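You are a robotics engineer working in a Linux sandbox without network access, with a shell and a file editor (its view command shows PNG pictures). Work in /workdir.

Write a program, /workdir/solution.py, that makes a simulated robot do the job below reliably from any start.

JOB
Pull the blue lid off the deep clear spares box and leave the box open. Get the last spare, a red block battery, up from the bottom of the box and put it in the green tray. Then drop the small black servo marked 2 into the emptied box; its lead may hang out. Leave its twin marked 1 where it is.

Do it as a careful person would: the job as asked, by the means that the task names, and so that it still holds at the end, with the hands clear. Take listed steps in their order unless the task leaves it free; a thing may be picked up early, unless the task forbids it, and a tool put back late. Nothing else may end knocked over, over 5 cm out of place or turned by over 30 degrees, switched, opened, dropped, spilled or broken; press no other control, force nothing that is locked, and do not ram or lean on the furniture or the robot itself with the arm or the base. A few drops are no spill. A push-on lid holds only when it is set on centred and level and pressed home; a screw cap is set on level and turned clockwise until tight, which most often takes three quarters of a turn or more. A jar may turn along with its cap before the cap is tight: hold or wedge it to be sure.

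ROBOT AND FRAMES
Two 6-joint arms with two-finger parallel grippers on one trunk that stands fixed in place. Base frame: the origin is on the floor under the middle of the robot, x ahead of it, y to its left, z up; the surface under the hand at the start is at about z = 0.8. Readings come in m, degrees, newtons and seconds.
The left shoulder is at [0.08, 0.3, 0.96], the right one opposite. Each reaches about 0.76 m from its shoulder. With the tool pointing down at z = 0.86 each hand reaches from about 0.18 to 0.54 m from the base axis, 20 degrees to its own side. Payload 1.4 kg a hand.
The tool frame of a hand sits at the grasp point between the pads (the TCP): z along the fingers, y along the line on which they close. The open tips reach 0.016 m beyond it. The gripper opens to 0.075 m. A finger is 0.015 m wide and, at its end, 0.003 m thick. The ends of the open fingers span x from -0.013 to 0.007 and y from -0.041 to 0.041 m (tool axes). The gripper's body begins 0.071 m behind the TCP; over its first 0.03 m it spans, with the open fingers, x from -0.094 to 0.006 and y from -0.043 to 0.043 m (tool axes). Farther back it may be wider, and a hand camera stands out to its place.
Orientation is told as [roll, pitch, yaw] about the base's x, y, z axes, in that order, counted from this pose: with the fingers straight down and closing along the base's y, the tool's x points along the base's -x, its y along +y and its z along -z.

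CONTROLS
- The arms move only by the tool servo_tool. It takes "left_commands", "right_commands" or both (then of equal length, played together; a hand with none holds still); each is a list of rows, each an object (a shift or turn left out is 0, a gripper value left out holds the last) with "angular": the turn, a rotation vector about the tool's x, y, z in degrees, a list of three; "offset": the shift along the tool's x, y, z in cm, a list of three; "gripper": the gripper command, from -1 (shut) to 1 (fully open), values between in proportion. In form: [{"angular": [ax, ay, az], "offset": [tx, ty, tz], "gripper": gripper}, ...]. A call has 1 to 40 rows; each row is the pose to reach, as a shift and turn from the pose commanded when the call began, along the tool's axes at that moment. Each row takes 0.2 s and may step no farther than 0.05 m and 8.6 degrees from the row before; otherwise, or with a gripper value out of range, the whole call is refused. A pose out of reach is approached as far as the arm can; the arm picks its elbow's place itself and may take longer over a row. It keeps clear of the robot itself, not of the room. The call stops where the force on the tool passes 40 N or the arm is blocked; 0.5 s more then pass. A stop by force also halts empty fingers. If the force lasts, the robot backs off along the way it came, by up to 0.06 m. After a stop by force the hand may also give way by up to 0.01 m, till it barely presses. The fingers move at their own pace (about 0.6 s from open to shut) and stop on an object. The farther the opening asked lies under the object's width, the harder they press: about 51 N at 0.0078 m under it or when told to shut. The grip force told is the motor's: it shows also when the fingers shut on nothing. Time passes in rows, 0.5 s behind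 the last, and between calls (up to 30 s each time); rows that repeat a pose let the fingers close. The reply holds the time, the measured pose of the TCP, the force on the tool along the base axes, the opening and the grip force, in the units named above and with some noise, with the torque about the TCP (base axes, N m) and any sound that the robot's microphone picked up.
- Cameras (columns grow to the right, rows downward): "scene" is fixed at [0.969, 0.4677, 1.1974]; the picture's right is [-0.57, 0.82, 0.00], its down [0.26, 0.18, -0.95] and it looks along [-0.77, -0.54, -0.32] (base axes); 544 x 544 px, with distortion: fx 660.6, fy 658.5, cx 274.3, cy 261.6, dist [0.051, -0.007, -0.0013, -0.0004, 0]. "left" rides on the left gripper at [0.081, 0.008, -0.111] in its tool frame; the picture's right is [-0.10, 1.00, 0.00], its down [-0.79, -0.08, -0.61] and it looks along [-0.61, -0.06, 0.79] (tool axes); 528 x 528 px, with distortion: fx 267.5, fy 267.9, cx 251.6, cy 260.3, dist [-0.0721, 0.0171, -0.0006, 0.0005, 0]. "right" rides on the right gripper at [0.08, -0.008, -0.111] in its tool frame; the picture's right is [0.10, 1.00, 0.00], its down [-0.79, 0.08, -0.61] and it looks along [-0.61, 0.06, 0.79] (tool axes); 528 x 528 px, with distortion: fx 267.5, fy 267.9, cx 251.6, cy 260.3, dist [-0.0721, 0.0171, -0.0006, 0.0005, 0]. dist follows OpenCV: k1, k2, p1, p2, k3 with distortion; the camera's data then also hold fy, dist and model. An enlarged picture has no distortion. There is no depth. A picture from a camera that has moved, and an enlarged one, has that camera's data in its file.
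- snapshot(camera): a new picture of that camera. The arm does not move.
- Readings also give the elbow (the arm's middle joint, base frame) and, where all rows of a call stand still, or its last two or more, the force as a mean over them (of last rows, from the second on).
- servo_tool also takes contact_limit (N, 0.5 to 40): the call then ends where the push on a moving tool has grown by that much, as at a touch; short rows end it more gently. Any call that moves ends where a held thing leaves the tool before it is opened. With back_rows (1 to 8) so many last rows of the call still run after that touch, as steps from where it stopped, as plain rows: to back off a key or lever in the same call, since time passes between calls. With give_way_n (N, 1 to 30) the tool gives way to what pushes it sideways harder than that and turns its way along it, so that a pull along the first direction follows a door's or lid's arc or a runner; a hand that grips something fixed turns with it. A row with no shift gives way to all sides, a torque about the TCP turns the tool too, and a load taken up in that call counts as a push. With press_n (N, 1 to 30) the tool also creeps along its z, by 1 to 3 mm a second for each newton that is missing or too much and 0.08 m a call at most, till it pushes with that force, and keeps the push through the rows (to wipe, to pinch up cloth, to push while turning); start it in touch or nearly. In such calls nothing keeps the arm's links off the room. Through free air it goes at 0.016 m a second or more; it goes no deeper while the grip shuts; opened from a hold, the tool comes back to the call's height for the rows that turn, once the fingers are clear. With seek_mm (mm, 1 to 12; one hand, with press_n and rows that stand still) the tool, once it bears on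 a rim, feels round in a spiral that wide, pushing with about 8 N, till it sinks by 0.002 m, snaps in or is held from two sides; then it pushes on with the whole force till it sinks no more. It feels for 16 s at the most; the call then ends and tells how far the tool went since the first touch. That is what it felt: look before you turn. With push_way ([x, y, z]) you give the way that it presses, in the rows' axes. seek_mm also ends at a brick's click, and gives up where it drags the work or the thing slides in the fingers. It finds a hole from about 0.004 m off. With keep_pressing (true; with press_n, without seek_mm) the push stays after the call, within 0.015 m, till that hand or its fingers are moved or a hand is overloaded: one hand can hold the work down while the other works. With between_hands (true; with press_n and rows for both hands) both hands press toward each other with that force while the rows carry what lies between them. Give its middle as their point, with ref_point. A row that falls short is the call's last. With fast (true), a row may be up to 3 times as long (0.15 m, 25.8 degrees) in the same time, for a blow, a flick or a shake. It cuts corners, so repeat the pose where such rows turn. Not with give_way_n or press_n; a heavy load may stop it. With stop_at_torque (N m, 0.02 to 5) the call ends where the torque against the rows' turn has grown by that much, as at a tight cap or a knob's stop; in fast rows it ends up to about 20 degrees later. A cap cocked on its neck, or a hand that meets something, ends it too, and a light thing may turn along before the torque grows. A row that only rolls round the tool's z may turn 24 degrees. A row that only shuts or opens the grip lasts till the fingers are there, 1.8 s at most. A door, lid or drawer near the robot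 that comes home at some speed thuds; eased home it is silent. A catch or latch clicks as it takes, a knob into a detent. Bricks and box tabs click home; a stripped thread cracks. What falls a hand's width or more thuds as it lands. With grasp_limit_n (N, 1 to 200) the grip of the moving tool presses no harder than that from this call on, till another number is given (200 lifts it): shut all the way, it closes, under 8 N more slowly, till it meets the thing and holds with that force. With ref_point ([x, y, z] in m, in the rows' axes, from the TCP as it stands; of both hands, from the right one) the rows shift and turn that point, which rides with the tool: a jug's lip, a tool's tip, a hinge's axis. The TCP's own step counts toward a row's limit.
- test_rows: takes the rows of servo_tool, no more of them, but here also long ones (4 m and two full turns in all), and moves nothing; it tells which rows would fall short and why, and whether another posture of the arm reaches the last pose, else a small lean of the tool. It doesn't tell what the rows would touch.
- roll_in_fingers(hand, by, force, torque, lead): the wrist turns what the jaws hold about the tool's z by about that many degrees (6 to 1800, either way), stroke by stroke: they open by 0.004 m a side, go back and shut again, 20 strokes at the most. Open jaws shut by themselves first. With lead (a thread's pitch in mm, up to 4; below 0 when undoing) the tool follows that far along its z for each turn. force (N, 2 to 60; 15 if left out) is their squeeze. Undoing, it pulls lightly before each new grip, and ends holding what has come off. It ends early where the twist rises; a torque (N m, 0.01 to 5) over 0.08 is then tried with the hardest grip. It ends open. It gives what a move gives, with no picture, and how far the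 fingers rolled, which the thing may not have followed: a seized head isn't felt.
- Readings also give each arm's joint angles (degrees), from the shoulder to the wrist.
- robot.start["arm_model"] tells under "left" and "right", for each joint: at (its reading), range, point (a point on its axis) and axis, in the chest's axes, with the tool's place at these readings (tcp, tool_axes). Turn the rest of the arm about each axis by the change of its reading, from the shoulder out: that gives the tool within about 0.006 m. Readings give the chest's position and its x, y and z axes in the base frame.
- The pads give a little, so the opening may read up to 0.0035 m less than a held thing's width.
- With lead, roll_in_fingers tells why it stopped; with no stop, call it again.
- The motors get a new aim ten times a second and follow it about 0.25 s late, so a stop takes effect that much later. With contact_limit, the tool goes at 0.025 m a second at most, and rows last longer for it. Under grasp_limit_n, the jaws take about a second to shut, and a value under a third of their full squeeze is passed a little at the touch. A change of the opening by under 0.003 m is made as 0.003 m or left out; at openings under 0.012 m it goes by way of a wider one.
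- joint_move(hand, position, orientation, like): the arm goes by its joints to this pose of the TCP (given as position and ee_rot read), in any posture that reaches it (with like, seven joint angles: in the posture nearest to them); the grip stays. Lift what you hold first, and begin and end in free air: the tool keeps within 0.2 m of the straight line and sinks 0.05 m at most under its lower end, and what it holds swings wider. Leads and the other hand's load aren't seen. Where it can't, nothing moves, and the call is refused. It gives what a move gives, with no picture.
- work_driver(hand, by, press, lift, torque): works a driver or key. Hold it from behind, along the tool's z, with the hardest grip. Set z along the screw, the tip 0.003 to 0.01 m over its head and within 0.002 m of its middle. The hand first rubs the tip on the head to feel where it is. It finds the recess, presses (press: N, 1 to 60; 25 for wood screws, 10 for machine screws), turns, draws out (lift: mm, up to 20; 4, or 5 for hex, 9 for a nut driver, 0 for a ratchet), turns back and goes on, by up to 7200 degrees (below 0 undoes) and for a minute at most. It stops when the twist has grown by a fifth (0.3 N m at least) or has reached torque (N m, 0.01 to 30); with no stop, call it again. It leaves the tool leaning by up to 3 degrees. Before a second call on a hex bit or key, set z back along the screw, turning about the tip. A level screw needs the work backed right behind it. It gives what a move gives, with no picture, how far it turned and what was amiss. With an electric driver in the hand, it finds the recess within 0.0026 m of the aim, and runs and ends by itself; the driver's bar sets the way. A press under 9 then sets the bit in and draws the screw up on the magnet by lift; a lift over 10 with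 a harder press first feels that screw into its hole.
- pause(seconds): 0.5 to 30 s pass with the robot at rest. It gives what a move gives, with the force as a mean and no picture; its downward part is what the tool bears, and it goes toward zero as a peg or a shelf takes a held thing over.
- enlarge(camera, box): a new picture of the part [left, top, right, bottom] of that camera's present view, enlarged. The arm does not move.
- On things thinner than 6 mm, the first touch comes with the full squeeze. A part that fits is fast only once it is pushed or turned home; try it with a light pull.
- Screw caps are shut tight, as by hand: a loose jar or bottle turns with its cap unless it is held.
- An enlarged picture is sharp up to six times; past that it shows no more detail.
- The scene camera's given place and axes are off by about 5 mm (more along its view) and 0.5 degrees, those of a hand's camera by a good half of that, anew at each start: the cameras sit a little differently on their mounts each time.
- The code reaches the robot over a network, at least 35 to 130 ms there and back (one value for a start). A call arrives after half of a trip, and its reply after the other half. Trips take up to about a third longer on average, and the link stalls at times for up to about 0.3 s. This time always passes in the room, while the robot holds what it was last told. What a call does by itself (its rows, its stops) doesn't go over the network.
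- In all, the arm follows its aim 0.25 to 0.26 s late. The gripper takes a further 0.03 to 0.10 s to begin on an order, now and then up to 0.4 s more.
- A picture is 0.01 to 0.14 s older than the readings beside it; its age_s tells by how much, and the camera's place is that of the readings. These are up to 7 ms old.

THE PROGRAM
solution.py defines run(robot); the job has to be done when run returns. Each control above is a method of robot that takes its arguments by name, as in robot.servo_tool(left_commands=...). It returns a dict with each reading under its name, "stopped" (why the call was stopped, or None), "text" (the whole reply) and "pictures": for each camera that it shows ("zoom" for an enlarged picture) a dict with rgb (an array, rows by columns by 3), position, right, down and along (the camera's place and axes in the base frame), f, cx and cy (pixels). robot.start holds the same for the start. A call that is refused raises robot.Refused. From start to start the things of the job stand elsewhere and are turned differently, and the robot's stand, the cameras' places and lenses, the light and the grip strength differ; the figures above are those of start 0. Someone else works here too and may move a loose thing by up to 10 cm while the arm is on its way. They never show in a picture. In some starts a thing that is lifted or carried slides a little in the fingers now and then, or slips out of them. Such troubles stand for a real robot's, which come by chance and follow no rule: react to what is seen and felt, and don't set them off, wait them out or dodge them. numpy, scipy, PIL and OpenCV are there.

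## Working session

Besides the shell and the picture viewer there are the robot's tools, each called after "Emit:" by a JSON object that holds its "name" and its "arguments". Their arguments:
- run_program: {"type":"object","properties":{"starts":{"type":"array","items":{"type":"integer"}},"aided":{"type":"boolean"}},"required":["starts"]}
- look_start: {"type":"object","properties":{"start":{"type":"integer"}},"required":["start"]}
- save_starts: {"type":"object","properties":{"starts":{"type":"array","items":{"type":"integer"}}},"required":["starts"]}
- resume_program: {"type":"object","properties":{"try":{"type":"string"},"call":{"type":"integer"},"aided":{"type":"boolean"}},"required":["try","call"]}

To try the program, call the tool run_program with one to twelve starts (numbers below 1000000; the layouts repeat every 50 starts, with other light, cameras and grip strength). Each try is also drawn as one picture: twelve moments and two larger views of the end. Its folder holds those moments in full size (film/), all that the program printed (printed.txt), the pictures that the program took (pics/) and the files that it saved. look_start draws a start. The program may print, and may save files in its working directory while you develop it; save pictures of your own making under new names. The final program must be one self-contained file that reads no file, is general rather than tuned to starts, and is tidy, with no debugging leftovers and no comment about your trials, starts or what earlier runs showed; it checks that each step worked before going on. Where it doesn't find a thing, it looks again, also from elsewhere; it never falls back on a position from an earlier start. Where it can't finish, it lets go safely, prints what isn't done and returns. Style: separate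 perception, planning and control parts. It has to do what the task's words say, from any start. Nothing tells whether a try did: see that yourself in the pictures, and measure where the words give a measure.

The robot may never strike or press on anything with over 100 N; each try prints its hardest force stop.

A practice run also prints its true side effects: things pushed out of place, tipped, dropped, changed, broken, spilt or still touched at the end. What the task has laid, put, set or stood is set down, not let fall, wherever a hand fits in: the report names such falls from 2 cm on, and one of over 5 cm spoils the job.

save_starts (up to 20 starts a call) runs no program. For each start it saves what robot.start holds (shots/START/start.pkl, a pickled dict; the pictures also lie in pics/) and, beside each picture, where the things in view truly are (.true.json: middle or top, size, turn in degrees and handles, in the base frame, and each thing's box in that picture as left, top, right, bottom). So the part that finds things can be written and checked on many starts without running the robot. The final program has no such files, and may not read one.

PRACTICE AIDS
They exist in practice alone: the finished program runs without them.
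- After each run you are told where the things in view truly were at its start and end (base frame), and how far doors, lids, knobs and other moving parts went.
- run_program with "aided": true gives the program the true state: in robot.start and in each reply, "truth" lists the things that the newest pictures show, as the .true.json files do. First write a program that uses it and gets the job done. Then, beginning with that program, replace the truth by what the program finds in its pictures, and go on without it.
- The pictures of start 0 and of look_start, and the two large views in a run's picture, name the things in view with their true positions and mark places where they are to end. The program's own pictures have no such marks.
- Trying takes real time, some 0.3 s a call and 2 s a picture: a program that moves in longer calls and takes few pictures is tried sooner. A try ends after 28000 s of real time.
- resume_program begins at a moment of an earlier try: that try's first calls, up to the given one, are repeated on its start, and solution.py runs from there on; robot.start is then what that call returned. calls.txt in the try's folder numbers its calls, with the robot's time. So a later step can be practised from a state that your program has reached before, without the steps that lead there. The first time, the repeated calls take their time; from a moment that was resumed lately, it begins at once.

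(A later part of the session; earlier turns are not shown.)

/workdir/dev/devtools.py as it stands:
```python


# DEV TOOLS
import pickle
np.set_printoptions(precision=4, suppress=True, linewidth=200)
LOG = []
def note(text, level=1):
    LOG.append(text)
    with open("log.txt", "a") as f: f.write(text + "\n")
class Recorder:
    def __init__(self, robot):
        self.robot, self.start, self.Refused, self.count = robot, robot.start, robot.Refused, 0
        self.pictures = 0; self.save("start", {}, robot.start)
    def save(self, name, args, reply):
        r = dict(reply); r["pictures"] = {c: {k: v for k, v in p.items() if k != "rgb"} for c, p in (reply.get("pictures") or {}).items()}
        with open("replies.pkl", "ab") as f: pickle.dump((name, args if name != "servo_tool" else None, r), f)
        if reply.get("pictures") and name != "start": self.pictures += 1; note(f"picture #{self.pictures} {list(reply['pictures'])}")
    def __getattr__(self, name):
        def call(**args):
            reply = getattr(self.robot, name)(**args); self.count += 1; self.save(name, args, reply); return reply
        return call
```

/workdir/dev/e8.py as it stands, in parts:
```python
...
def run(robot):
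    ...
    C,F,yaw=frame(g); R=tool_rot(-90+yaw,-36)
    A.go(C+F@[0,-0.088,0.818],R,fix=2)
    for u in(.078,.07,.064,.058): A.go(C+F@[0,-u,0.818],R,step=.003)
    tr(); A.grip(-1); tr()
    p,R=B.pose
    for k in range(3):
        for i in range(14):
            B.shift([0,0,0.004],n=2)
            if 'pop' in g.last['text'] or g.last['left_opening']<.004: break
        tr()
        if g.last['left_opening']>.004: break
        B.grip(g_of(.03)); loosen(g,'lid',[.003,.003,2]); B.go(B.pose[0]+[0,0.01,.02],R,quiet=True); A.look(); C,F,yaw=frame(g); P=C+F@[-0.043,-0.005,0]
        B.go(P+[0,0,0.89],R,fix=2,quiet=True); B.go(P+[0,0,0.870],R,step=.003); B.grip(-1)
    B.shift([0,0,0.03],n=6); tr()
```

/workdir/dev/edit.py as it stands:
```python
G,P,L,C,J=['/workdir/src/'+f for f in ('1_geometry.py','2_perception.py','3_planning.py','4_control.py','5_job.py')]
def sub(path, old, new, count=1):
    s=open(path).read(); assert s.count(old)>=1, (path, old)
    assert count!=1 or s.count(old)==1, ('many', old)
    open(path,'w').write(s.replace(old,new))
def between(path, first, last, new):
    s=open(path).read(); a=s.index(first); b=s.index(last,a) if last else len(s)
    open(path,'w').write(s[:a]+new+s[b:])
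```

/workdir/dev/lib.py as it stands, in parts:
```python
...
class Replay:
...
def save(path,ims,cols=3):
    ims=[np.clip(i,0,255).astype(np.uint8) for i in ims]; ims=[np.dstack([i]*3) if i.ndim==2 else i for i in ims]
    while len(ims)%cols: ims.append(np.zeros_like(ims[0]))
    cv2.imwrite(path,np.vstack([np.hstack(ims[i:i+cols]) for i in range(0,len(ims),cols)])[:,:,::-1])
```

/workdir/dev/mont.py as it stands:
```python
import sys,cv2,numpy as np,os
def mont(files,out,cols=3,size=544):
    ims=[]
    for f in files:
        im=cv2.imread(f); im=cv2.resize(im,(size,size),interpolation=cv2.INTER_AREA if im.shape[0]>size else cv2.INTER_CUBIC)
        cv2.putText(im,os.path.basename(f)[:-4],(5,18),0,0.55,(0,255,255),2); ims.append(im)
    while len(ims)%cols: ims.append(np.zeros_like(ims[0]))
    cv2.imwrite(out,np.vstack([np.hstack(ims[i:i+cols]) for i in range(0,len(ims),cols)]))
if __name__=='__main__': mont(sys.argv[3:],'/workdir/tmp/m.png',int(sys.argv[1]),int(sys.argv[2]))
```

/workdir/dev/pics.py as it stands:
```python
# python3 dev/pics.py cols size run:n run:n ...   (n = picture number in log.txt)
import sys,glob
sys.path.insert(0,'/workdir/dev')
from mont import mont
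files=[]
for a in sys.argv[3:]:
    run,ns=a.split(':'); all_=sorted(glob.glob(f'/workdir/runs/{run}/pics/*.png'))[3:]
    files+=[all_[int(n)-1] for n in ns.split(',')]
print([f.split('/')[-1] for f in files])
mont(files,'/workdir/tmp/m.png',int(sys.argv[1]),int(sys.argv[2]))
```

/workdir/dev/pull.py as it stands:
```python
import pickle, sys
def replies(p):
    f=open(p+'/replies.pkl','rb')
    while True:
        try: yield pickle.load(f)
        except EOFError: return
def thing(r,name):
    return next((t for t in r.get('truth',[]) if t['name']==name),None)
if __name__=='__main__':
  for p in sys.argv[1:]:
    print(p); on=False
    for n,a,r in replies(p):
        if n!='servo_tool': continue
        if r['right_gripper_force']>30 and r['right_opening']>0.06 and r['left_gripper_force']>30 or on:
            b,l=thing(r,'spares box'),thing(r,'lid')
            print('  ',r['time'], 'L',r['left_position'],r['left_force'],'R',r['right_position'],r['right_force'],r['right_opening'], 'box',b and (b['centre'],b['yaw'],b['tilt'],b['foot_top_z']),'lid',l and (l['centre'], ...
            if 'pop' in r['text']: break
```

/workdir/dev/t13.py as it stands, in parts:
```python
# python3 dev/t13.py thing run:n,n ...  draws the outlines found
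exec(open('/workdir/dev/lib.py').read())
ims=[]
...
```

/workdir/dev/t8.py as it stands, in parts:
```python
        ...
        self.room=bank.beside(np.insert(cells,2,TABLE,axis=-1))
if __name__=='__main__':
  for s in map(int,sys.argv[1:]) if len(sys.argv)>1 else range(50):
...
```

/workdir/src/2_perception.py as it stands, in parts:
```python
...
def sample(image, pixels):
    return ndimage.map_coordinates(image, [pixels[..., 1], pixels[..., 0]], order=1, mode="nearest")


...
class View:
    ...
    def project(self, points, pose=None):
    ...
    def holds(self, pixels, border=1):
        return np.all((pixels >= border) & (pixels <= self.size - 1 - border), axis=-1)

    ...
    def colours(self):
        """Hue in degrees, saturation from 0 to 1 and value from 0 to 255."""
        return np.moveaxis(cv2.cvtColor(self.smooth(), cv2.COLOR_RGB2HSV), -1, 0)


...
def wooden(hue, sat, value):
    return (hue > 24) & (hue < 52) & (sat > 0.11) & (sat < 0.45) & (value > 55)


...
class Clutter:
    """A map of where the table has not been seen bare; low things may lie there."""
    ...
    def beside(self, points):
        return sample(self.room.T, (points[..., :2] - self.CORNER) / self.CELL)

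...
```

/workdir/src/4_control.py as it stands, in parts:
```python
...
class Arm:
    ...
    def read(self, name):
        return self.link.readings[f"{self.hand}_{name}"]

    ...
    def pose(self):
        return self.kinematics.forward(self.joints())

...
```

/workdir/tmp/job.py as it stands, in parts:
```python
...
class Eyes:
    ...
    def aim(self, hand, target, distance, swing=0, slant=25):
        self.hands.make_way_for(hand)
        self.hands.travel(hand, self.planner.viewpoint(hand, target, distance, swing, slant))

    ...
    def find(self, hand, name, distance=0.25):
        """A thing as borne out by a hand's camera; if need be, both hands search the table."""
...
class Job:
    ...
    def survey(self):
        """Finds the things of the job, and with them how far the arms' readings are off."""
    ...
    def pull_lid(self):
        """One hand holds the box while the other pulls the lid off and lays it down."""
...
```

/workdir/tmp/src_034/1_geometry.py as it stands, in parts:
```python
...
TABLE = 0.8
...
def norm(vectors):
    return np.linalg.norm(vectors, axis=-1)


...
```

```bash
cd /workdir && grep -n "TROUBLE\|drift\|^hold\|heard" runs/037_start39/log.txt | cut -c1-200; python3 - <<'E'
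import sys
sys.path.insert(0,'dev')
from pull import *
R=[r for n,a,r in replies('runs/037_start39') if n=='servo_tool']
for i,r in enumerate(R):
    if r['stopped']:
        for q in R[i-5:i+2]:
            b=thing(q,'spares box'); print(q['time'],'L',q['left_position'],q['left_force'],q['left_opening'],'R',q['right_position'],q['right_force'],q['right_opening'],b and (b['centre'],b['tilt']))
        print()
E
grep -n "table rest" -A8 runs/037_start44/log.txt | cut -c1-150 | head -12; ls runs/037_start44/film
```

```text
82:hold 0.0611 0.0002
87:box drift [-0.0006 -0.0013 -0.    ]
105:92.2 TROUBLE stopped in row 2 (right hand): the held thing left the tool; the commanded pose is now the measured one
147:hold 0.0623 0.0000
153:box drift [-0.0071 -0.0287 -0.    ]
179:180.1 TROUBLE stopped in row 2 (right hand): the held thing left the tool; the commanded pose is now the measured one
217:hold 0.0608 0.0004
222:box drift [-0.0029 -0.0309  0.    ]
246:263.6 l [ 0.3901 -0.1936  0.8955] F=[-0.2, 0.9, -2.5] op=0.0108 gf=60.2 q=[ 52.  49.  62.  26.  62. -26.]  ['heard: pop']
381:435.4 TROUBLE stopped in row 10 (left hand): the held thing left the tool; the commanded pose is now the measured one
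574:625.4 TROUBLE stopped in row 8 (right hand): the held thing left the tool; the commanded pose is now the measured one
86.7 L [0.3835, -0.2133, 0.8951] [-3.4, 4.2, -3.6] 0.0106 R [0.4309, -0.2518, 0.8158] [-0.7, 0.9, 3.2] 0.0736 ([0.43, -0.194, 0.832], 1)
87.6 L [0.384, -0.2123, 0.8961] [-3.0, 2.8, -2.6] 0.0106 R [0.4304, -0.2515, 0.8162] [-0.4, 0.9, 2.6] 0.0736 ([0.43, -0.193, 0.832], 1)
88.6 L [0.3835, -0.2112, 0.8974] [-6.7, 8.1, -3.9] 0.0106 R [0.4296, -0.2497, 0.8171] [-1.1, 1.1, 2.8] 0.0736 ([0.429, -0.192, 0.834], 2)
89.6 L [0.383, -0.2108, 0.8982] [-3.6, 3.8, -4.4] 0.0106 R [0.4292, -0.2491, 0.8173] [-0.2, 3.4, 4.0] 0.0736 ([0.428, -0.191, 0.834], 2)
90.5 L [0.3829, -0.2093, 0.8995] [-9.5, 9.8, -5.1] 0.0106 R [0.4281, -0.2473, 0.8182] [-1.1, 2.0, 4.3] 0.0736 ([0.427, -0.189, 0.836], 2)
92.2 L [0.3826, -0.2017, 0.8997] [0.2, 0.1, 0.6] 0.0108 R [0.4295, -0.2555, 0.8157] [0.0, -0.3, -0.1] 0.0 ([0.429, -0.174, 0.839], 7)
95.7 L [0.3865, -0.2063, 0.8965] [-0.5, 2.2, 4.1] 0.0108 R [0.4311, -0.2611, 0.8153] [-0.4, -2.1, -0.2] 0.0 ([0.435, -0.181, 0.836], 5)

174.6 L [0.3794, -0.209, 0.8972] [-2.1, 1.1, -2.8] 0.0108 R [0.4276, -0.2493, 0.8162] [-0.7, 1.7, 2.3] 0.0729 ([0.426, -0.189, 0.833], 2)
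175.6 L [0.3793, -0.2078, 0.8986] [-3.5, 3.4, -4.9] 0.0108 R [0.4267, -0.248, 0.8172] [0.3, 1.4, 3.2] 0.0729 ([0.425, -0.188, 0.835], 2)
176.5 L [0.3791, -0.2075, 0.8998] [-3.1, 2.4, -5.0] 0.0108 R [0.4264, -0.2474, 0.8175] [-0.4, 2.0, 3.2] 0.0729 ([0.425, -0.187, 0.836], 3)
177.5 L [0.3785, -0.2067, 0.9011] [-3.3, 3.0, -4.9] 0.0108 R [0.4258, -0.2464, 0.8183] [0.8, 1.5, 3.6] 0.0729 ([0.424, -0.186, 0.837], 3)
178.4 L [0.3788, -0.2057, 0.9021] [-2.4, 2.2, -5.6] 0.0108 R [0.4257, -0.2456, 0.8189] [-0.7, 1.9, 4.0] 0.0729 ([0.424, -0.185, 0.838], 3)
180.1 L [0.3777, -0.1989, 0.9046] [-0.3, -0.5, -1.1] 0.0106 R [0.427, -0.2527, 0.8162] [-0.1, -0.4, 0.0] 0.0 ([0.423, -0.171, 0.845], 12)
183.8 L [0.3831, -0.2066, 0.899] [0.5, 3.4, 5.0] 0.0106 R [0.4287, -0.2601, 0.8157] [0.2, -4.8, 0.8] 0.0 ([0.431, -0.181, 0.839], 8)

419.9 L [0.3202, -0.0411, 0.937] [-3.1, 2.8, 0.2] 0.0745 R [0.3198, -0.4222, 0.9668] [3.2, -1.1, 1.3] 0.075 ([0.426, -0.191, 0.83], 0)
425.7 L [0.3195, -0.0359, 0.8879] [-0.5, 1.1, 1.0] 0.0375 R [0.3196, -0.4222, 0.9667] [2.1, -1.3, 1.0] 0.075 ([0.426, -0.191, 0.83], 0)
426.9 L [0.3204, -0.0386, 0.8743] [0.3, 0.7, 1.8] 0.0375 R [0.3196, -0.4222, 0.9667] [2.2, 0.5, 1.5] 0.075 ([0.426, -0.191, 0.83], 0)
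430.6 L [0.3199, -0.0398, 0.8351] [1.6, 0.8, 2.6] 0.0375 R [0.3193, -0.4222, 0.9667] [2.5, -0.6, 0.4] 0.075 ([0.426, -0.191, 0.83], 0)
432.6 L [0.3193, -0.0394, 0.8336] [-0.4, -1.0, 1.5] 0.0166 R [0.3193, -0.4222, 0.9667] [3.0, -1.1, 0.4] 0.075 ([0.426, -0.191, 0.83], 0)
435.4 L [0.3212, -0.0395, 0.9031] [-0.4, -0.7, 0.2] 0.0 R [0.3193, -0.4222, 0.9666] [0.3, 0.6, 0.7] 0.075 ([0.426, -0.191, 0.83], 0)
438.7 L [0.3213, -0.0394, 0.9031] [0.0, -0.4, -0.1] 0.0 R [0.3193, -0.4222, 0.9666] [0.5, 0.3, 0.5] 0.075 ([0.426, -0.191, 0.83], 0)

617.4 L [0.3422, 0.4121, 0.9704] [2.7, 1.0, 0.9] 0.075 R [0.5682, -0.1313, 0.8323] [-5.2, -2.1, -0.1] 0.038 ([0.426, -0.191, 0.83], 0)
618.3 L [0.3421, 0.4121, 0.9704] [2.1, 1.4, 0.3] 0.075 R [0.5705, -0.1302, 0.8323] [-0.9, -0.1, -0.2] 0.038 ([0.426, -0.191, 0.83], 0)
620.3 L [0.3421, 0.4121, 0.9703] [2.8, 0.6, 0.2] 0.075 R [0.5709, -0.1295, 0.8185] [0.1, 0.3, 1.8] 0.038 ([0.426, -0.191, 0.83], 0)
621.3 L [0.3418, 0.4122, 0.9703] [3.6, 1.0, 0.5] 0.075 R [0.5714, -0.1295, 0.8154] [-3.9, -1.4, 1.8] 0.038 ([0.426, -0.191, 0.83], 0)
623.2 L [0.3418, 0.4122, 0.9703] [2.7, 0.4, 0.8] 0.075 R [0.5713, -0.1297, 0.8153] [-4.9, -3.3, 1.5] 0.0311 ([0.426, -0.191, 0.83], 0)
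625.4 L [0.3418, 0.4122, 0.9701] [-0.1, -0.3, -0.4] 0.075 R [0.5688, -0.1301, 0.8557] [1.1, -0.6, -0.1] 0.0 ([0.426, -0.191, 0.83], 0)
628.7 L [0.3419, 0.4119, 0.9701] [0.4, 0.0, 1.0] 0.075 R [0.569, -0.1303, 0.8558] [-2.2, -1.2, -1.7] 0.0 ([0.426, -0.191, 0.83], 0)

153:table rest [0.47 0.38 0.8 ]
154-115.8 l [0.5101 0.399  0.8566] F=[-0.7, -1.1, 0.9] op=0.0107 gf=53.0 q=[-22.  40.  83.  47.  46. -79.]  
155-117.4 l [0.509  0.3981 0.8376] F=[-1.1, 0.0, 1.7] op=0.0107 gf=52.7 q=[-22.  42.  85.  43.  46. -79.]  
156-119.4 l [0.5119 0.3965 0.8295] F=[-1.3, -0.3, 3.6] op=0.0107 gf=52.8 q=[-22.  43.  86.  41.  45. -79.]  
157-120.5 l [0.5122 0.3965 0.8304] F=[-1.3, -1.2, -0.6] op=0.0107 gf=52.4 q=[-22.  42.  86.  41.  45. -79.]  
158-122.5 l [0.5123 0.397  0.8303] F=[0.4, 0.5, -0.4] op=0.0297 gf=0.1 q=[-22.  43.  86.  41.  45. -79.]  
159-125.3 l [0.5126 0.3963 0.9098] F=[0.4, 0.9, -0.8] op=0.0297 gf=0.1 q=[-22.  37.  77.  56.  45. -79.]  
160-126.3 l [0.5122 0.3958 0.9095] F=[1.3, 1.1, 0.8] op=0.0297 gf=0.1 q=[-22.  37.  77.  56.  45. -79.]  
161-127.3 r [ 0.3819 -0.2001  0.8179] F=[-1.8, 1.6, -1.1] op=0.0737 gf=52.6 q=[ -7.  33. 119.  35.  53.  85.]  
00_0s.png
01_24s.png
02_42s.png
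03_69s.png
04_85s.png
05_107s.png
06_129s.png
07_166s.png
08_201s.png
09_251s.png
10_295s.png
11_364s.png
```

```bash
cd /workdir && grep -n -B1 "fit lid left" runs/037_start44/log.txt | tail -4 | cut -c1-170; python3 - <<'E'
import sys
sys.path.insert(0,'dev')
from pull import *
last=None
for n,a,r in replies('runs/037_start44'):
    b=thing(r,'lid')
    if b and r.get('time',0)>112:
        k=(b['centre'],b['yaw'],b['tilt'])
        if k!=last: print(r['time'],k)
        last=k
E
n=$(grep -B1 "fit lid left" runs/037_start44/log.txt | grep picture | tail -1 | sed 's/.*#\([0-9]*\).*/\1/'); python3 dev/pics.py 2 600 037_start44:$n,1
```

```text
133:fit lid left n=43 misfit=173.19 surprise=17.3 share=0.00 h=0.017 [ 0.3871 -0.1462  0.8512 89.8226  0.065   0.0593]
--
168-picture #26 ['left']
169:fit lid left n=176 misfit=0.24 surprise=1.3 share=1.00 h=0.017 [  0.4722   0.3843   0.8    120.3642   0.0209   0.0221]
115.8 ([0.476, 0.381, 0.839], -60.0, 2)
117.4 ([0.475, 0.381, 0.82], -60.0, 2)
119.4 ([0.479, 0.379, 0.812], -60.0, 2)
122.5 ([0.479, 0.379, 0.811], -60.0, 2)
['113_left.png', '007_left.png']
```

View /workdir/tmp/m.png

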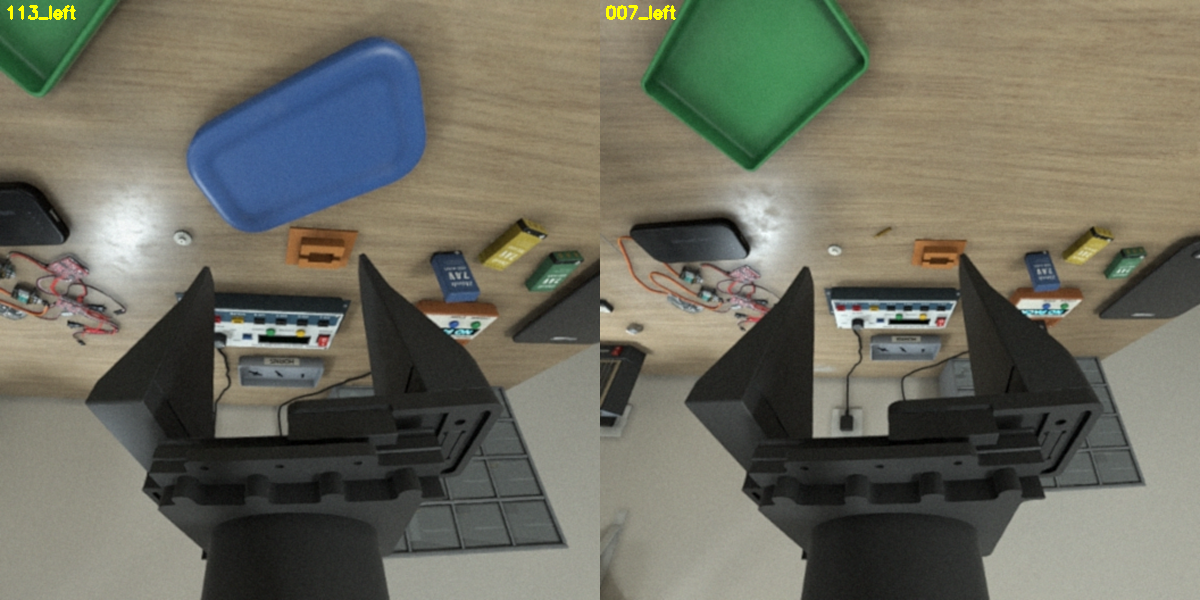

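```bash
cd /workdir && cat > dev/t16.py <<'E'
exec(open('/workdir/dev/lib.py').read())
def world_after_survey(run):
    job=Job(Replay(run)); job.survey(); job.eyes.find('right','lid'); return job
if __name__=='__main__':
  for run in sys.argv[1:2]:
    job=world_after_survey(run); W=job.world; C=Clutter(W)
    T=[t for n,a,r in job.link.robot.R for t in r.get('truth',[]) if t['name']=='brass standoff'][0]; print(T)
    spots=np.insert(np.moveaxis(np.indices((100,100)),0,-1)*0.001+np.array(T['centre'][:2])-0.05,2,TABLE,axis=-1); ims=[]; ims2=[]
    for v in W.wide_views:
        px=v.aim(W.belief).project(spots)
        if not v.holds(px).any(): continue
        ims.append(cv2.resize(np.dstack([sample(v.rgb[...,k],px) for k in range(3)]),(200,200)))
        ims2.append(cv2.resize(255*sample(np.float32(wooden(*v.colours())),px),(200,200)))
    save('/workdir/tmp/m.png',ims+ims2,len(ims))
E
python3 dev/t16.py 037_start44
```

```text
{'name': 'brass standoff', 'centre': [0.547, 0.333, 0.802], 'size': [0.026, 0.005, 0.005], 'yaw': -50.0, 'tilt': 0, 'foot_top_z': [0.8, 0.805]}
```

View /workdir/tmp/m.png

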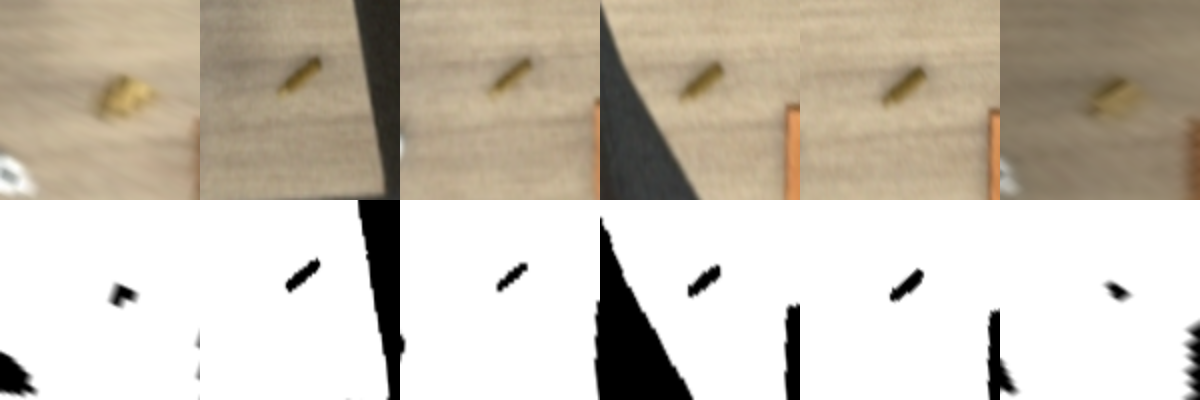

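```bash
cd /workdir && python3 - <<'E'
exec(open('dev/edit.py').read())
between(P,"class Clutter:","    def beside(self, points):\n        return sample(self.room",'''class Clutter:
    """A map of where low things may lie: where no view shows bare table, or several show the same small blot."""

    CORNER, CELL, CELLS, HEIGHT = np.array([0.1, -0.65]), 0.004, (190, 325), 0.016

    def __init__(self, world):
        cells = np.moveaxis(np.indices(self.CELLS), 0, -1) * self.CELL + self.CORNER
        spots = np.insert(cells, 2, TABLE, axis=-1)
        bare, blots = np.zeros(self.CELLS, bool), np.zeros(self.CELLS, int)
        for view in world.wide_views:
            wood = np.float32(wooden(*view.aim(world.belief).colours()))
            pixels, rays = view.project(spots), spots - view.pose[0]
            steep = -rays[..., 2] > 0.35 * norm(rays)
            seen_bare = steep & view.holds(pixels) & (sample(wood, pixels) > 0.9)
            parts, _ = ndimage.label(~seen_bare, np.ones((3, 3)))
            bare |= seen_bare
            blots += ~seen_bare & (np.bincount(parts.ravel())[parts] < 40)
        things = ~bare | (blots > 2)
        self.bare = ~ndimage.binary_opening(things, np.ones((1, 2))) & ~ndimage.binary_opening(things, np.ones((2, 1)))
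        self.room = (ndimage.distance_transform_edt(np.pad(self.bare, 1))[1:-1, 1:-1]
                     - ndimage.distance_transform_edt(~self.bare)) * self.CELL

''')
E
cat > dev/t17.py <<'E'
exec(open('/workdir/dev/lib.py').read())
ims=[]
for run in sys.argv[1:]:
    job=Job(Replay(run))
    def stop(*a): raise EOFError
    job.planner.lid_rest=stop
    try: job.survey(); job.pull_lid()
    except (EOFError,Setback) as e: pass
    W=job.world; C=Clutter(W); print(run,len(W.wide_views))
    ims.append(cv2.resize(np.uint8(C.bare)[::-1,::-1]*255,(650,380),interpolation=0))
save('/workdir/tmp/m.png',ims,2)
E
python3 dev/t17.py 033_start25 033_start26 033_start27 033_start28 033_start29 031_start18 031_start21 031_start23
```

```text
033_start25 11
033_start26 16
033_start27 16
033_start28 16
033_start29 16
031_start18 16
031_start21 16
031_start23 16
```

View /workdir/tmp/m.png

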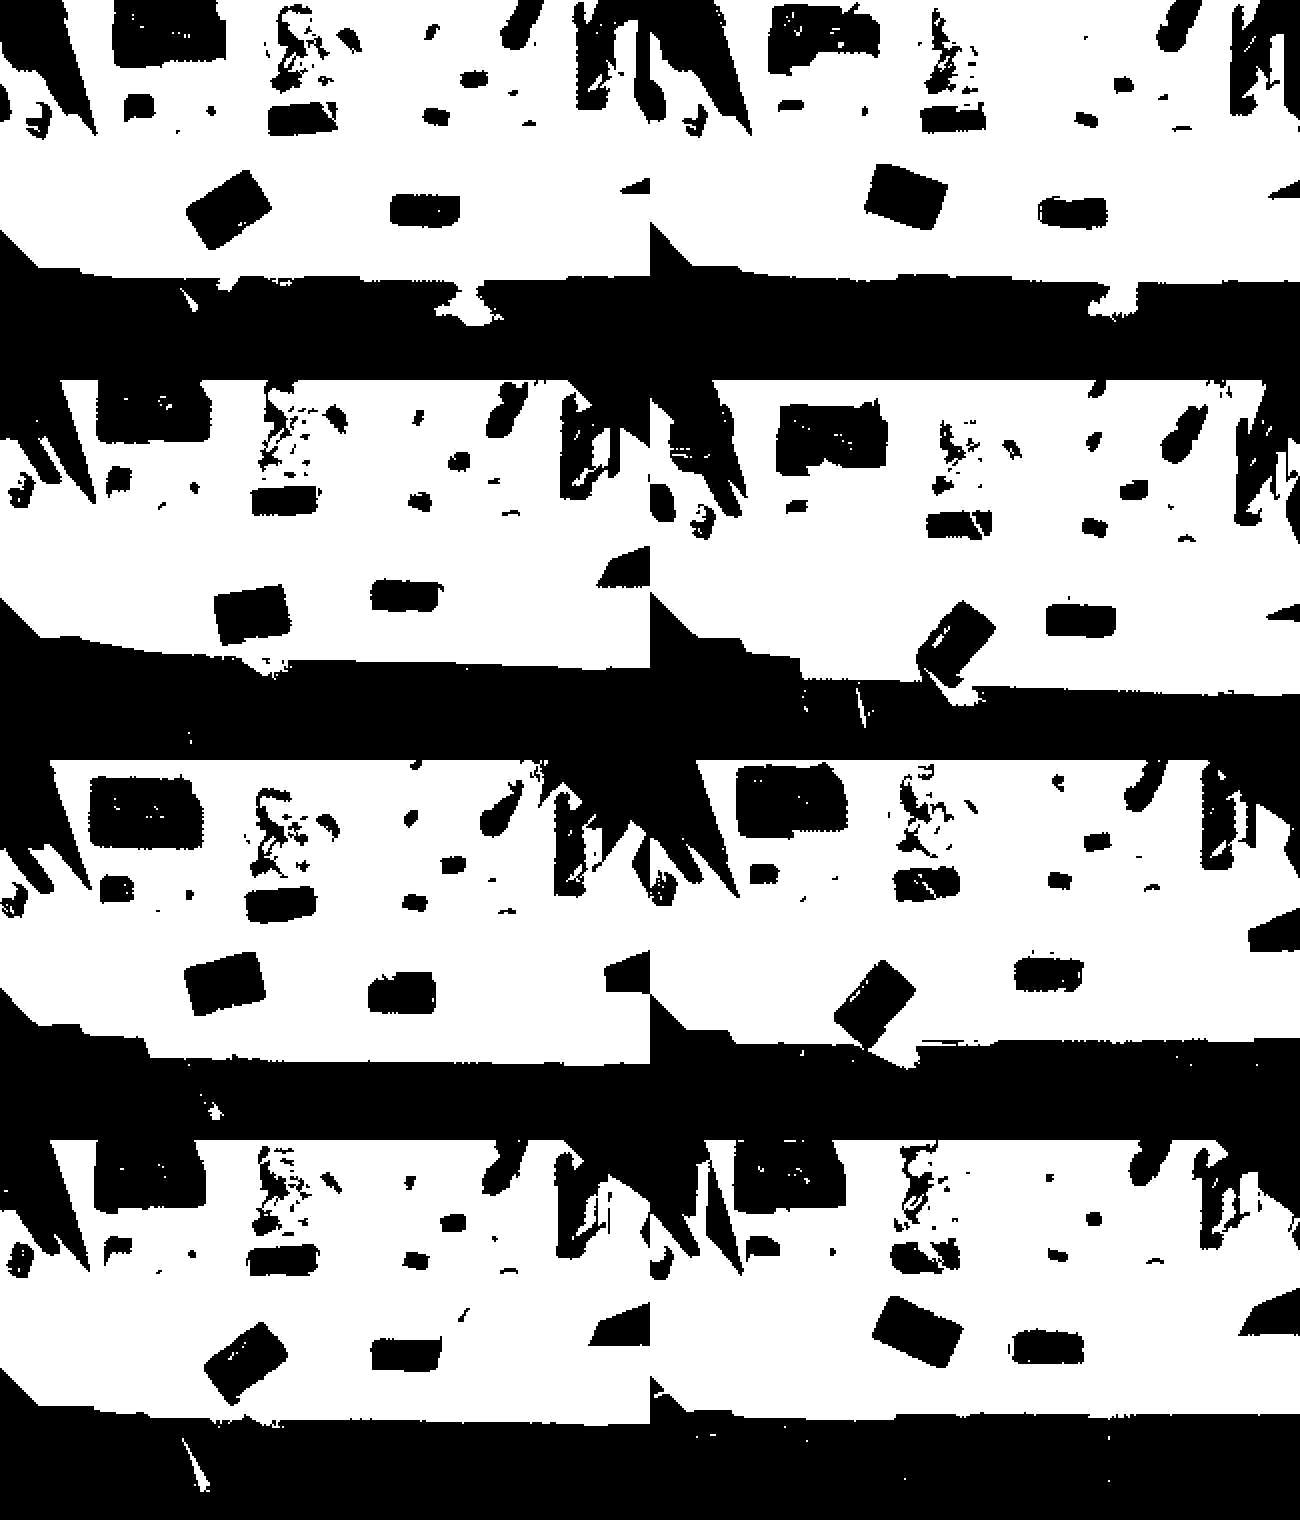

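```bash
cd /workdir && sed -i 's/things = ~bare | (blots > 2)/things = ~bare | (blots > 1)/' src/2_perception.py && python3 dev/t17.py 037_start44 033_start26 033_start27 033_start28 033_start29 031_start18 031_start21 031_start23 >/dev/null; python3 -c "
import cv2; im=cv2.imread('tmp/m.png'); cv2.imwrite('tmp/m.png',cv2.resize(im,None,fx=.7,fy=.7,interpolation=cv2.INTER_AREA))"
```

```text
(no output)
```

View /workdir/tmp/m.png

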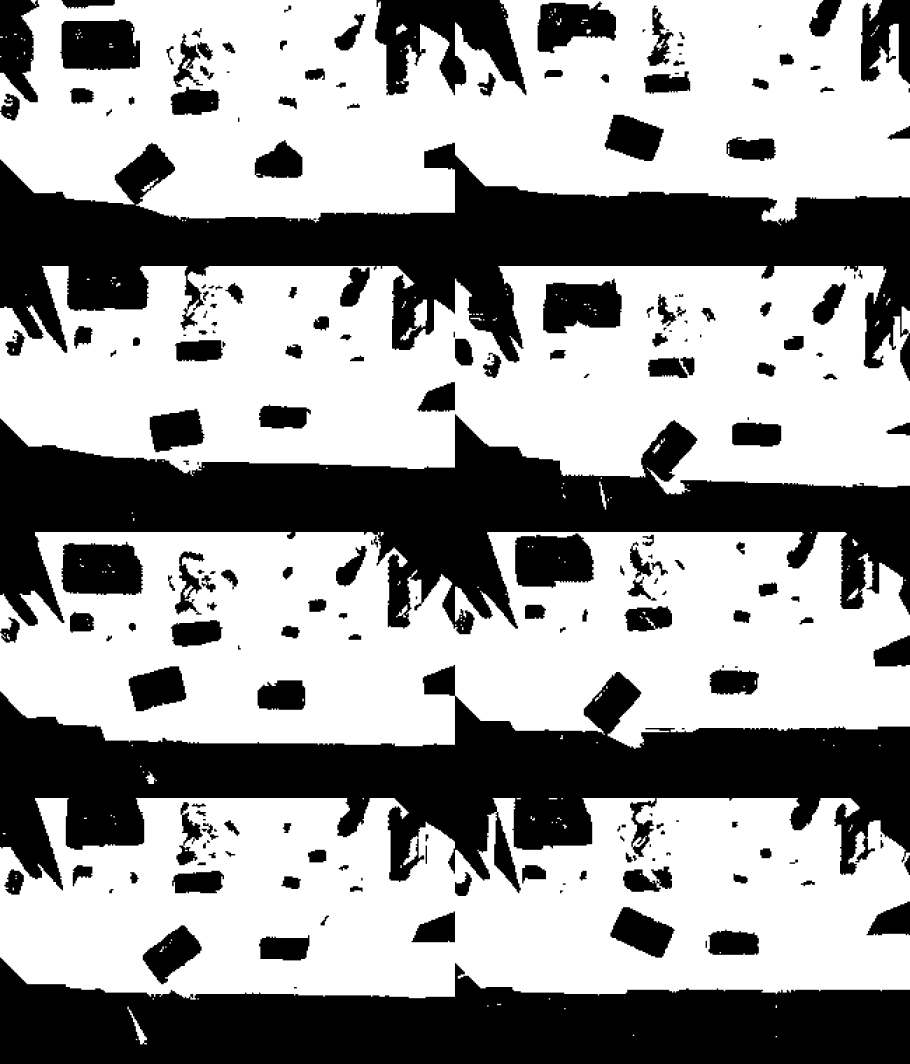

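```bash
cd /workdir && ls && cat build.sh && wc -l src/*.py && ./build.sh dev && wc -l solution.py
```

```text
__pycache__
build.sh
dev
pics
runs
shots
solution.py
src
start0
tmp
#!/bin/bash
# build.sh dev [job file] | final
cd /workdir
if [ "$1" = final ]; then cat src/1_*.py src/2_*.py src/3_*.py src/4_*.py src/5_*.py | grep -v '# DEV' > solution.py
else cat src/1_*.py dev/devtools.py src/2_*.py src/3_*.py src/4_*.py ${2:-src/5_job.py} > solution.py; fi
python3 -m py_compile solution.py && wc -l solution.py
  308 src/1_geometry.py
  635 src/2_perception.py
  317 src/3_planning.py
  247 src/4_control.py
  398 src/5_job.py
 1905 total
1926 solution.py
1926 solution.py
```

```bash
cd /workdir && cat src/1_geometry.py
```

```text
"""Open the spares box, put its battery in the tray and put servo 2 in the box.

The parts, in order: geometry, perception, planning, control, the job.
Lengths are in metres and angles in degrees, in the base frame unless a note says otherwise.
A pose is a pair (position, axes); the place of a thing is (x, y, z, yaw, pitch, roll).
"""
import copy
from contextlib import suppress
from dataclasses import dataclass, replace
from functools import partial
from itertools import product

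import cv2
import numpy as np
from scipy import ndimage
from scipy.optimize import least_squares
from scipy.spatial.transform import Rotation

# ======================================================================================
# Geometry
# ======================================================================================

HANDS = ("left", "right")
OTHER = {"left": "right", "right": "left"}
TABLE = 0.8
UP = np.array([0.0, 0.0, 1.0])
FINGERS_DOWN = np.diag([-1.0, 1.0, -1.0])
FULL_OPENING = 0.075
JOINTS = [0, 1, 3, 4, 5, 6]  # the entries of a joint reading that move


def turn(axis, angle):
    """Rotation matrices about a base axis, for one angle or an array of them."""
    i, j = {"x": (1, 2), "y": (2, 0), "z": (0, 1)}[axis]
    angle = np.radians(angle)
    matrix = np.zeros(np.shape(angle) + (3, 3))
    matrix[..., 3 - i - j, 3 - i - j] = 1
    matrix[..., i, i] = matrix[..., j, j] = np.cos(angle)
    matrix[..., j, i] = np.sin(angle)
    matrix[..., i, j] = -np.sin(angle)
    return matrix


def attitude(heading, tilt, roll=0.0):
    """Tool axes for fingers that lean from straight down toward a heading, then roll."""
    return turn("z", heading) @ turn("y", -np.asarray(tilt)) @ FINGERS_DOWN @ turn("z", roll)


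def rotate(axes, vector):
    return np.einsum("...ij,...j->...i", axes, vector)


def inverse(axes):
    return np.swapaxes(axes, -1, -2)


def rotation_vector(axes):
    return Rotation.from_matrix(axes).as_rotvec(degrees=True)


def from_rotation_vector(vector):
    return Rotation.from_rotvec(vector, degrees=True).as_matrix()


def norm(vectors):
    return np.linalg.norm(vectors, axis=-1)


def bearing(vector):
    return np.degrees(np.arctan2(vector[..., 1], vector[..., 0]))


def wrap(angle, period=360):
    return (angle + period / 2) % period - period / 2


def combinations(*ranges):
    """Every combination of the given values, as one flat array for each range."""
    return [a.ravel() for a in np.meshgrid(*[np.asarray(r, float) for r in ranges], indexing="ij")]


def shifted(pose, shift):
    return pose[0] + shift, pose[1]


def straight_path(start, end, steps):
    """Evenly spaced poses from just after one pose up to another."""
    share = np.arange(1, steps + 1)[:, None] / steps
    swing = rotation_vector(start[1].T @ end[1])
    return start[0] + share * (end[0] - start[0]), start[1] @ from_rotation_vector(share * swing)


def subdivided(corners, parts):
    """Points along a closed line, so many to each of its sides."""
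    share = (np.arange(parts)[:, None] + 0.5) / parts
    sides = np.roll(corners, -1, axis=0) - corners
    return (corners[:, None] + share * sides[:, None]).reshape(-1, corners.shape[1])


def ring(half, radius, z, steps=8):
    """Points round a rectangle with rounded corners."""
    points = []
    for quarter, side in enumerate([(1, 1), (-1, 1), (-1, -1), (1, -1)]):
        angle = np.linspace(0, np.pi / 2, steps) + quarter * np.pi / 2
        centre = (np.asarray(half) - radius) * side
        points.append(centre + radius * np.c_[np.cos(angle), np.sin(angle)])
    return np.c_[np.vstack(points), np.full(4 * steps, z)]


@dataclass(frozen=True)
class Shape:
    """A block or an open vessel with rounded corners, its long side along its own x."""

    half: tuple  # half length and half width at the top
    radius: float
    height: float
    taper: float = 0.0  # how much the half sizes shrink toward the bottom
    bevel: float = 0.0  # radius of the top edge
    wall: float = 0.0  # wall thickness of a vessel; none for a block
    floor: float = 0.0

    def hull(self):
        half = np.array(self.half)
        rings = [ring(half - self.taper, self.radius, 0.0)]
        for angle in np.radians([0, 30, 60, 90] if self.bevel else [0]):
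            inset = self.bevel * (1 - np.cos(angle))
            z = self.height - self.bevel * (1 - np.sin(angle))
            rings.append(ring(half - inset, self.radius - inset, z))
        return np.vstack(rings)

    def skin(self):
        """Points all round the bottom and the top edge."""
        edge = subdivided(ring(self.half, self.radius, 0.0, 3), 3)
        return np.vstack([edge, edge + self.height * UP])

    def face(self):
        """Points all over the top."""
        edge = subdivided(ring(self.half, self.radius, self.height, 3), 3)
        return np.vstack([edge * [share, share, 1] for share in np.linspace(0, 1, 6)])

    def beside(self, points):
        """Signed distance of points from the side wall, seen from above."""
        depth = np.clip(1 - points[..., 2] / self.height, 0, 1)
        over = np.abs(points[..., :2]) - self.half + self.radius + self.taper * depth[..., None]
        return norm(np.maximum(over, 0)) + np.minimum(over.max(-1), 0) - self.radius

    def distance(self, points):
        side, above = self.beside(points), points[..., 2] - self.height
        gap = np.abs(side + self.wall / 2) - self.wall / 2 if self.wall else side
        gap = np.where((gap > 0) & (above > 0), np.hypot(gap, above), np.maximum(gap, above))
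        return np.where(side < 0, np.minimum(gap, points[..., 2] - self.floor), gap)


class Body:
    """A shape at a place."""

    def __init__(self, shape, place):
        self.shape, self.place = shape, np.array(place, float)
        self.position, self.yaw = self.place[:3], self.place[3]
        self.axes = turn("z", place[3]) @ turn("y", place[4]) @ turn("x", place[5])
        self.middle = self.to_base([0, 0, shape.height / 2])

    def upright(self):
        """The body set level, with its middle and its lowest point where they are."""
        lowest = self.to_base(self.shape.skin())[:, 2].min()
        return Body(self.shape, [*self.middle[:2], max(lowest, TABLE), self.yaw, 0, 0])

    def to_base(self, points):
        return self.position + np.asarray(points, float) @ self.axes.T

    def to_own(self, points):
        return (np.asarray(points, float) - self.position) @ self.axes

    def pose_to_base(self, pose):
        return self.to_base(pose[0]), self.axes @ pose[1]

    def pose_to_own(self, pose):
        return self.to_own(pose[0]), self.axes.T @ pose[1]

    def beside(self, points):
        return self.shape.beside(self.to_own(points))

    def distance(self, points):
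        return self.shape.distance(self.to_own(points))


BOX = Shape((0.081, 0.045), 0.026, 0.061, taper=0.008, wall=0.005, floor=0.004)
LID = Shape((0.085, 0.049), 0.030, 0.017, bevel=0.003)
LID_SEAT = 0.051  # height of the lid's lower edge on the shut box
LID_RECESS = 0.010  # height of the lid's sunken middle over its lower edge
LID_RIM = (0.079, 0.043)  # half length and half width of the raised rim round that middle
TRAY = Shape((0.075, 0.050), 0.008, 0.0215, taper=0.002, wall=0.006, floor=0.003)
BATTERY_SHAPES = [Shape((0.013, 0.0088), 0.002, 0.046),  # upright, flat and on edge
                  Shape((0.023, 0.013), 0.001, 0.0175), Shape((0.023, 0.0088), 0.001, 0.026)]
SERVO = Shape((0.0113, 0.012), 0.001, 0.012)  # x runs along its label, toward the teal end
SERVO_CASES = [Shape((0.013, 0.0113), 0.003, 0.012),  # its rough bulk: flat, on edge and on end
               Shape((0.013, 0.006), 0.003, 0.0225), Shape((0.0113, 0.006), 0.003, 0.026)]
ROBOT_BAR = Body(Shape((0.15, 0.4), 0.001, 0.11), (0, 0, TABLE, 0, 0, 0))

PAD = np.array([0.0, 0.0, 0.006])  # the middle between the ends of the pads, in tool axes
FINGERTIP = np.array([0.005, 0.0, 0.014])  # between the corners that reach lowest
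CAMERA_HOUSING = np.array([0.087, 0.008, -0.122])  # of the left hand; the right one mirrors it


def finger_points(opening):
    """Points on the outside of both fingers, in tool axes."""
    points = []
    for z in (0.016, 0.008, 0.0, -0.012, -0.024, -0.036, -0.05):
        front = -0.005 - 0.93 * (0.016 - z)
        thickness = np.interp(z, (-0.05, -0.012, 0.016), (0.027, 0.0075, 0.0028))
        for x, share in ((0.007, 0), (0.007, 1), (front / 2, 0.8), (front, 0), (front, 0.5)):
            points += [(x, side * (opening / 2 + share * thickness), z) for side in (-1, 1)]
    return np.array(points)


def camera_points(hand):
    centre = CAMERA_HOUSING * [1, 1 if hand == "left" else -1, 1]
    corners = np.array(combinations(*[(-0.011, 0, 0.011)] * 3)).T @ turn("y", -37.6).T
    stalk = np.linspace([0.0, 0.0, -0.12], centre, 5)
    return np.vstack([centre + corners, stalk])


def hand_points(hand, opening):
    """Points on the outside of a whole hand up to its wrist, in tool axes."""
    body = np.array(combinations((-0.097, -0.045, 0.007), (-0.045, 0, 0.045), (-0.052, -0.09))).T
    wrist = np.array(combinations((-0.08, -0.01), (-0.035, 0.035), (-0.14, -0.2))).T
    return np.vstack([finger_points(opening), body, wrist, camera_points(hand)])


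def carried(pose, points):
    """Points given in tool axes, in the base frame, for one pose or an array of poses."""
    return np.asarray(pose[0])[..., None, :] + points @ inverse(pose[1])


class Kinematics:
    """One arm: a turret, three pitch joints in one plane, and a two-joint wrist."""

    def __init__(self, start, hand):
        model = start["arm_model"][hand]
        at = np.array(model["at"], float)[JOINTS]
        point = np.array(model["point"], float)[JOINTS] + start["chest position"]
        roll_axis = np.array(model["axis"][6], float)
        tcp = np.array(model["tcp"], float) + start["chest position"]
        axes = Rotation.from_matrix(np.array(model["tool_axes"]).T).as_matrix()
        cross = point[5] + roll_axis * ((point[4] - point[5]) @ roll_axis)
        self.side = 1 if hand == "left" else -1  # the right arm's joints mirror the left's
        self.limits = np.array(model["range"], float)[JOINTS]
        self.base = point[0] * [1, 1, 0]
        self.cross = axes.T @ (cross - tcp)  # where the wrist's two axes meet, in tool axes
        plane = ((np.vstack([point[1:4], cross]) - self.base) @ turn("z", -self.side * at[0]))[:, [2, 0]]
        links = np.diff(plane, axis=0)
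        self.shoulder, self.lengths = plane[0], norm(links)
        self.zero = wrap(bearing(links) - np.cumsum(at[1:4]))
        self.straight_elbow = self.zero[0] - self.zero[1]

    def forward(self, joints):
        joints = np.asarray(joints, float)
        pitch = np.cumsum(joints[..., 1:4], axis=-1)
        slope = np.radians(pitch + self.zero)
        height = self.shoulder[0] + np.cos(slope) @ self.lengths
        reach = self.shoulder[1] + np.sin(slope) @ self.lengths
        turret = turn("z", -self.side * joints[..., 0])
        wrist = turn("x", self.side * (joints[..., 4] - 90)) @ turn("z", self.side * joints[..., 5])
        axes = turret @ turn("y", pitch[..., 2] - 180) @ wrist @ FINGERS_DOWN
        cross = self.base + rotate(turret, np.stack([reach, 0 * reach, height], axis=-1))
        return cross - axes @ self.cross, axes

    def solve(self, pose):
        """Joint angles with the elbow up; out of reach, the elbow reads straighter than straight."""
        position, axes = pose
        cross = position + axes @ self.cross - self.base
        heading = bearing(cross)
        wrist = turn("z", -heading) @ axes @ FINGERS_DOWN
        pitch = 180 + np.degrees(np.arctan2(wrist[..., 0, 2], wrist[..., 2, 2]))
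        sway = -np.degrees(np.arcsin(np.clip(wrist[..., 1, 2], -1, 1)))
        roll = np.degrees(np.arctan2(wrist[..., 1, 0], wrist[..., 1, 1]))
        upper, fore, last = self.lengths
        slope = np.radians(pitch + self.zero[2])
        rise = cross[..., 2] - self.shoulder[0] - last * np.cos(slope)
        reach = norm(cross[..., :2]) - self.shoulder[1] - last * np.sin(slope)
        cosine = (rise ** 2 + reach ** 2 - upper ** 2 - fore ** 2) / (2 * upper * fore)
        bend = np.arccos(np.clip(cosine, -1, 1))
        lean = np.arctan2(reach, rise) - np.arctan2(fore * np.sin(bend), upper + fore * np.cos(bend))
        shoulder = np.degrees(lean) - self.zero[0]
        elbow = np.degrees(bend - np.sqrt(2 * np.maximum(cosine - 1, 0))) + self.straight_elbow
        return np.stack([-self.side * heading, wrap(shoulder), elbow, wrap(pitch - shoulder - elbow),
                         90 + self.side * sway, self.side * roll], axis=-1)

    def reach(self, pose, bend):
        """Like solve, but stops short of a pose where the elbow would keep less than so much bend."""
        position, axes = pose
        step = rotate(turn("z", bearing(position - self.base)), [0.001, 0, 0])
        for _ in range(100):
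            joints = self.solve((position, axes))
            short = joints[..., 2:3] < self.straight_elbow + bend
            if not short.any():
                break
            position = position - step * short
        return joints

    def fit(self, joints, pose):
        """The joint angles that agree best with a joint reading and a finer pose reading."""
        positions, axes = self.forward(joints + np.vstack([np.zeros(6), 0.01 * np.eye(6)]))
        miss = np.c_[(positions - pose[0]) / 0.0001, rotation_vector(axes @ pose[1].T) / 0.15]
        slopes = np.vstack([(miss[1:] - miss[0]).T / 0.01, np.eye(6) / 0.15])
        return joints - np.linalg.lstsq(slopes, np.r_[miss[0], np.zeros(6)], rcond=None)[0]
```

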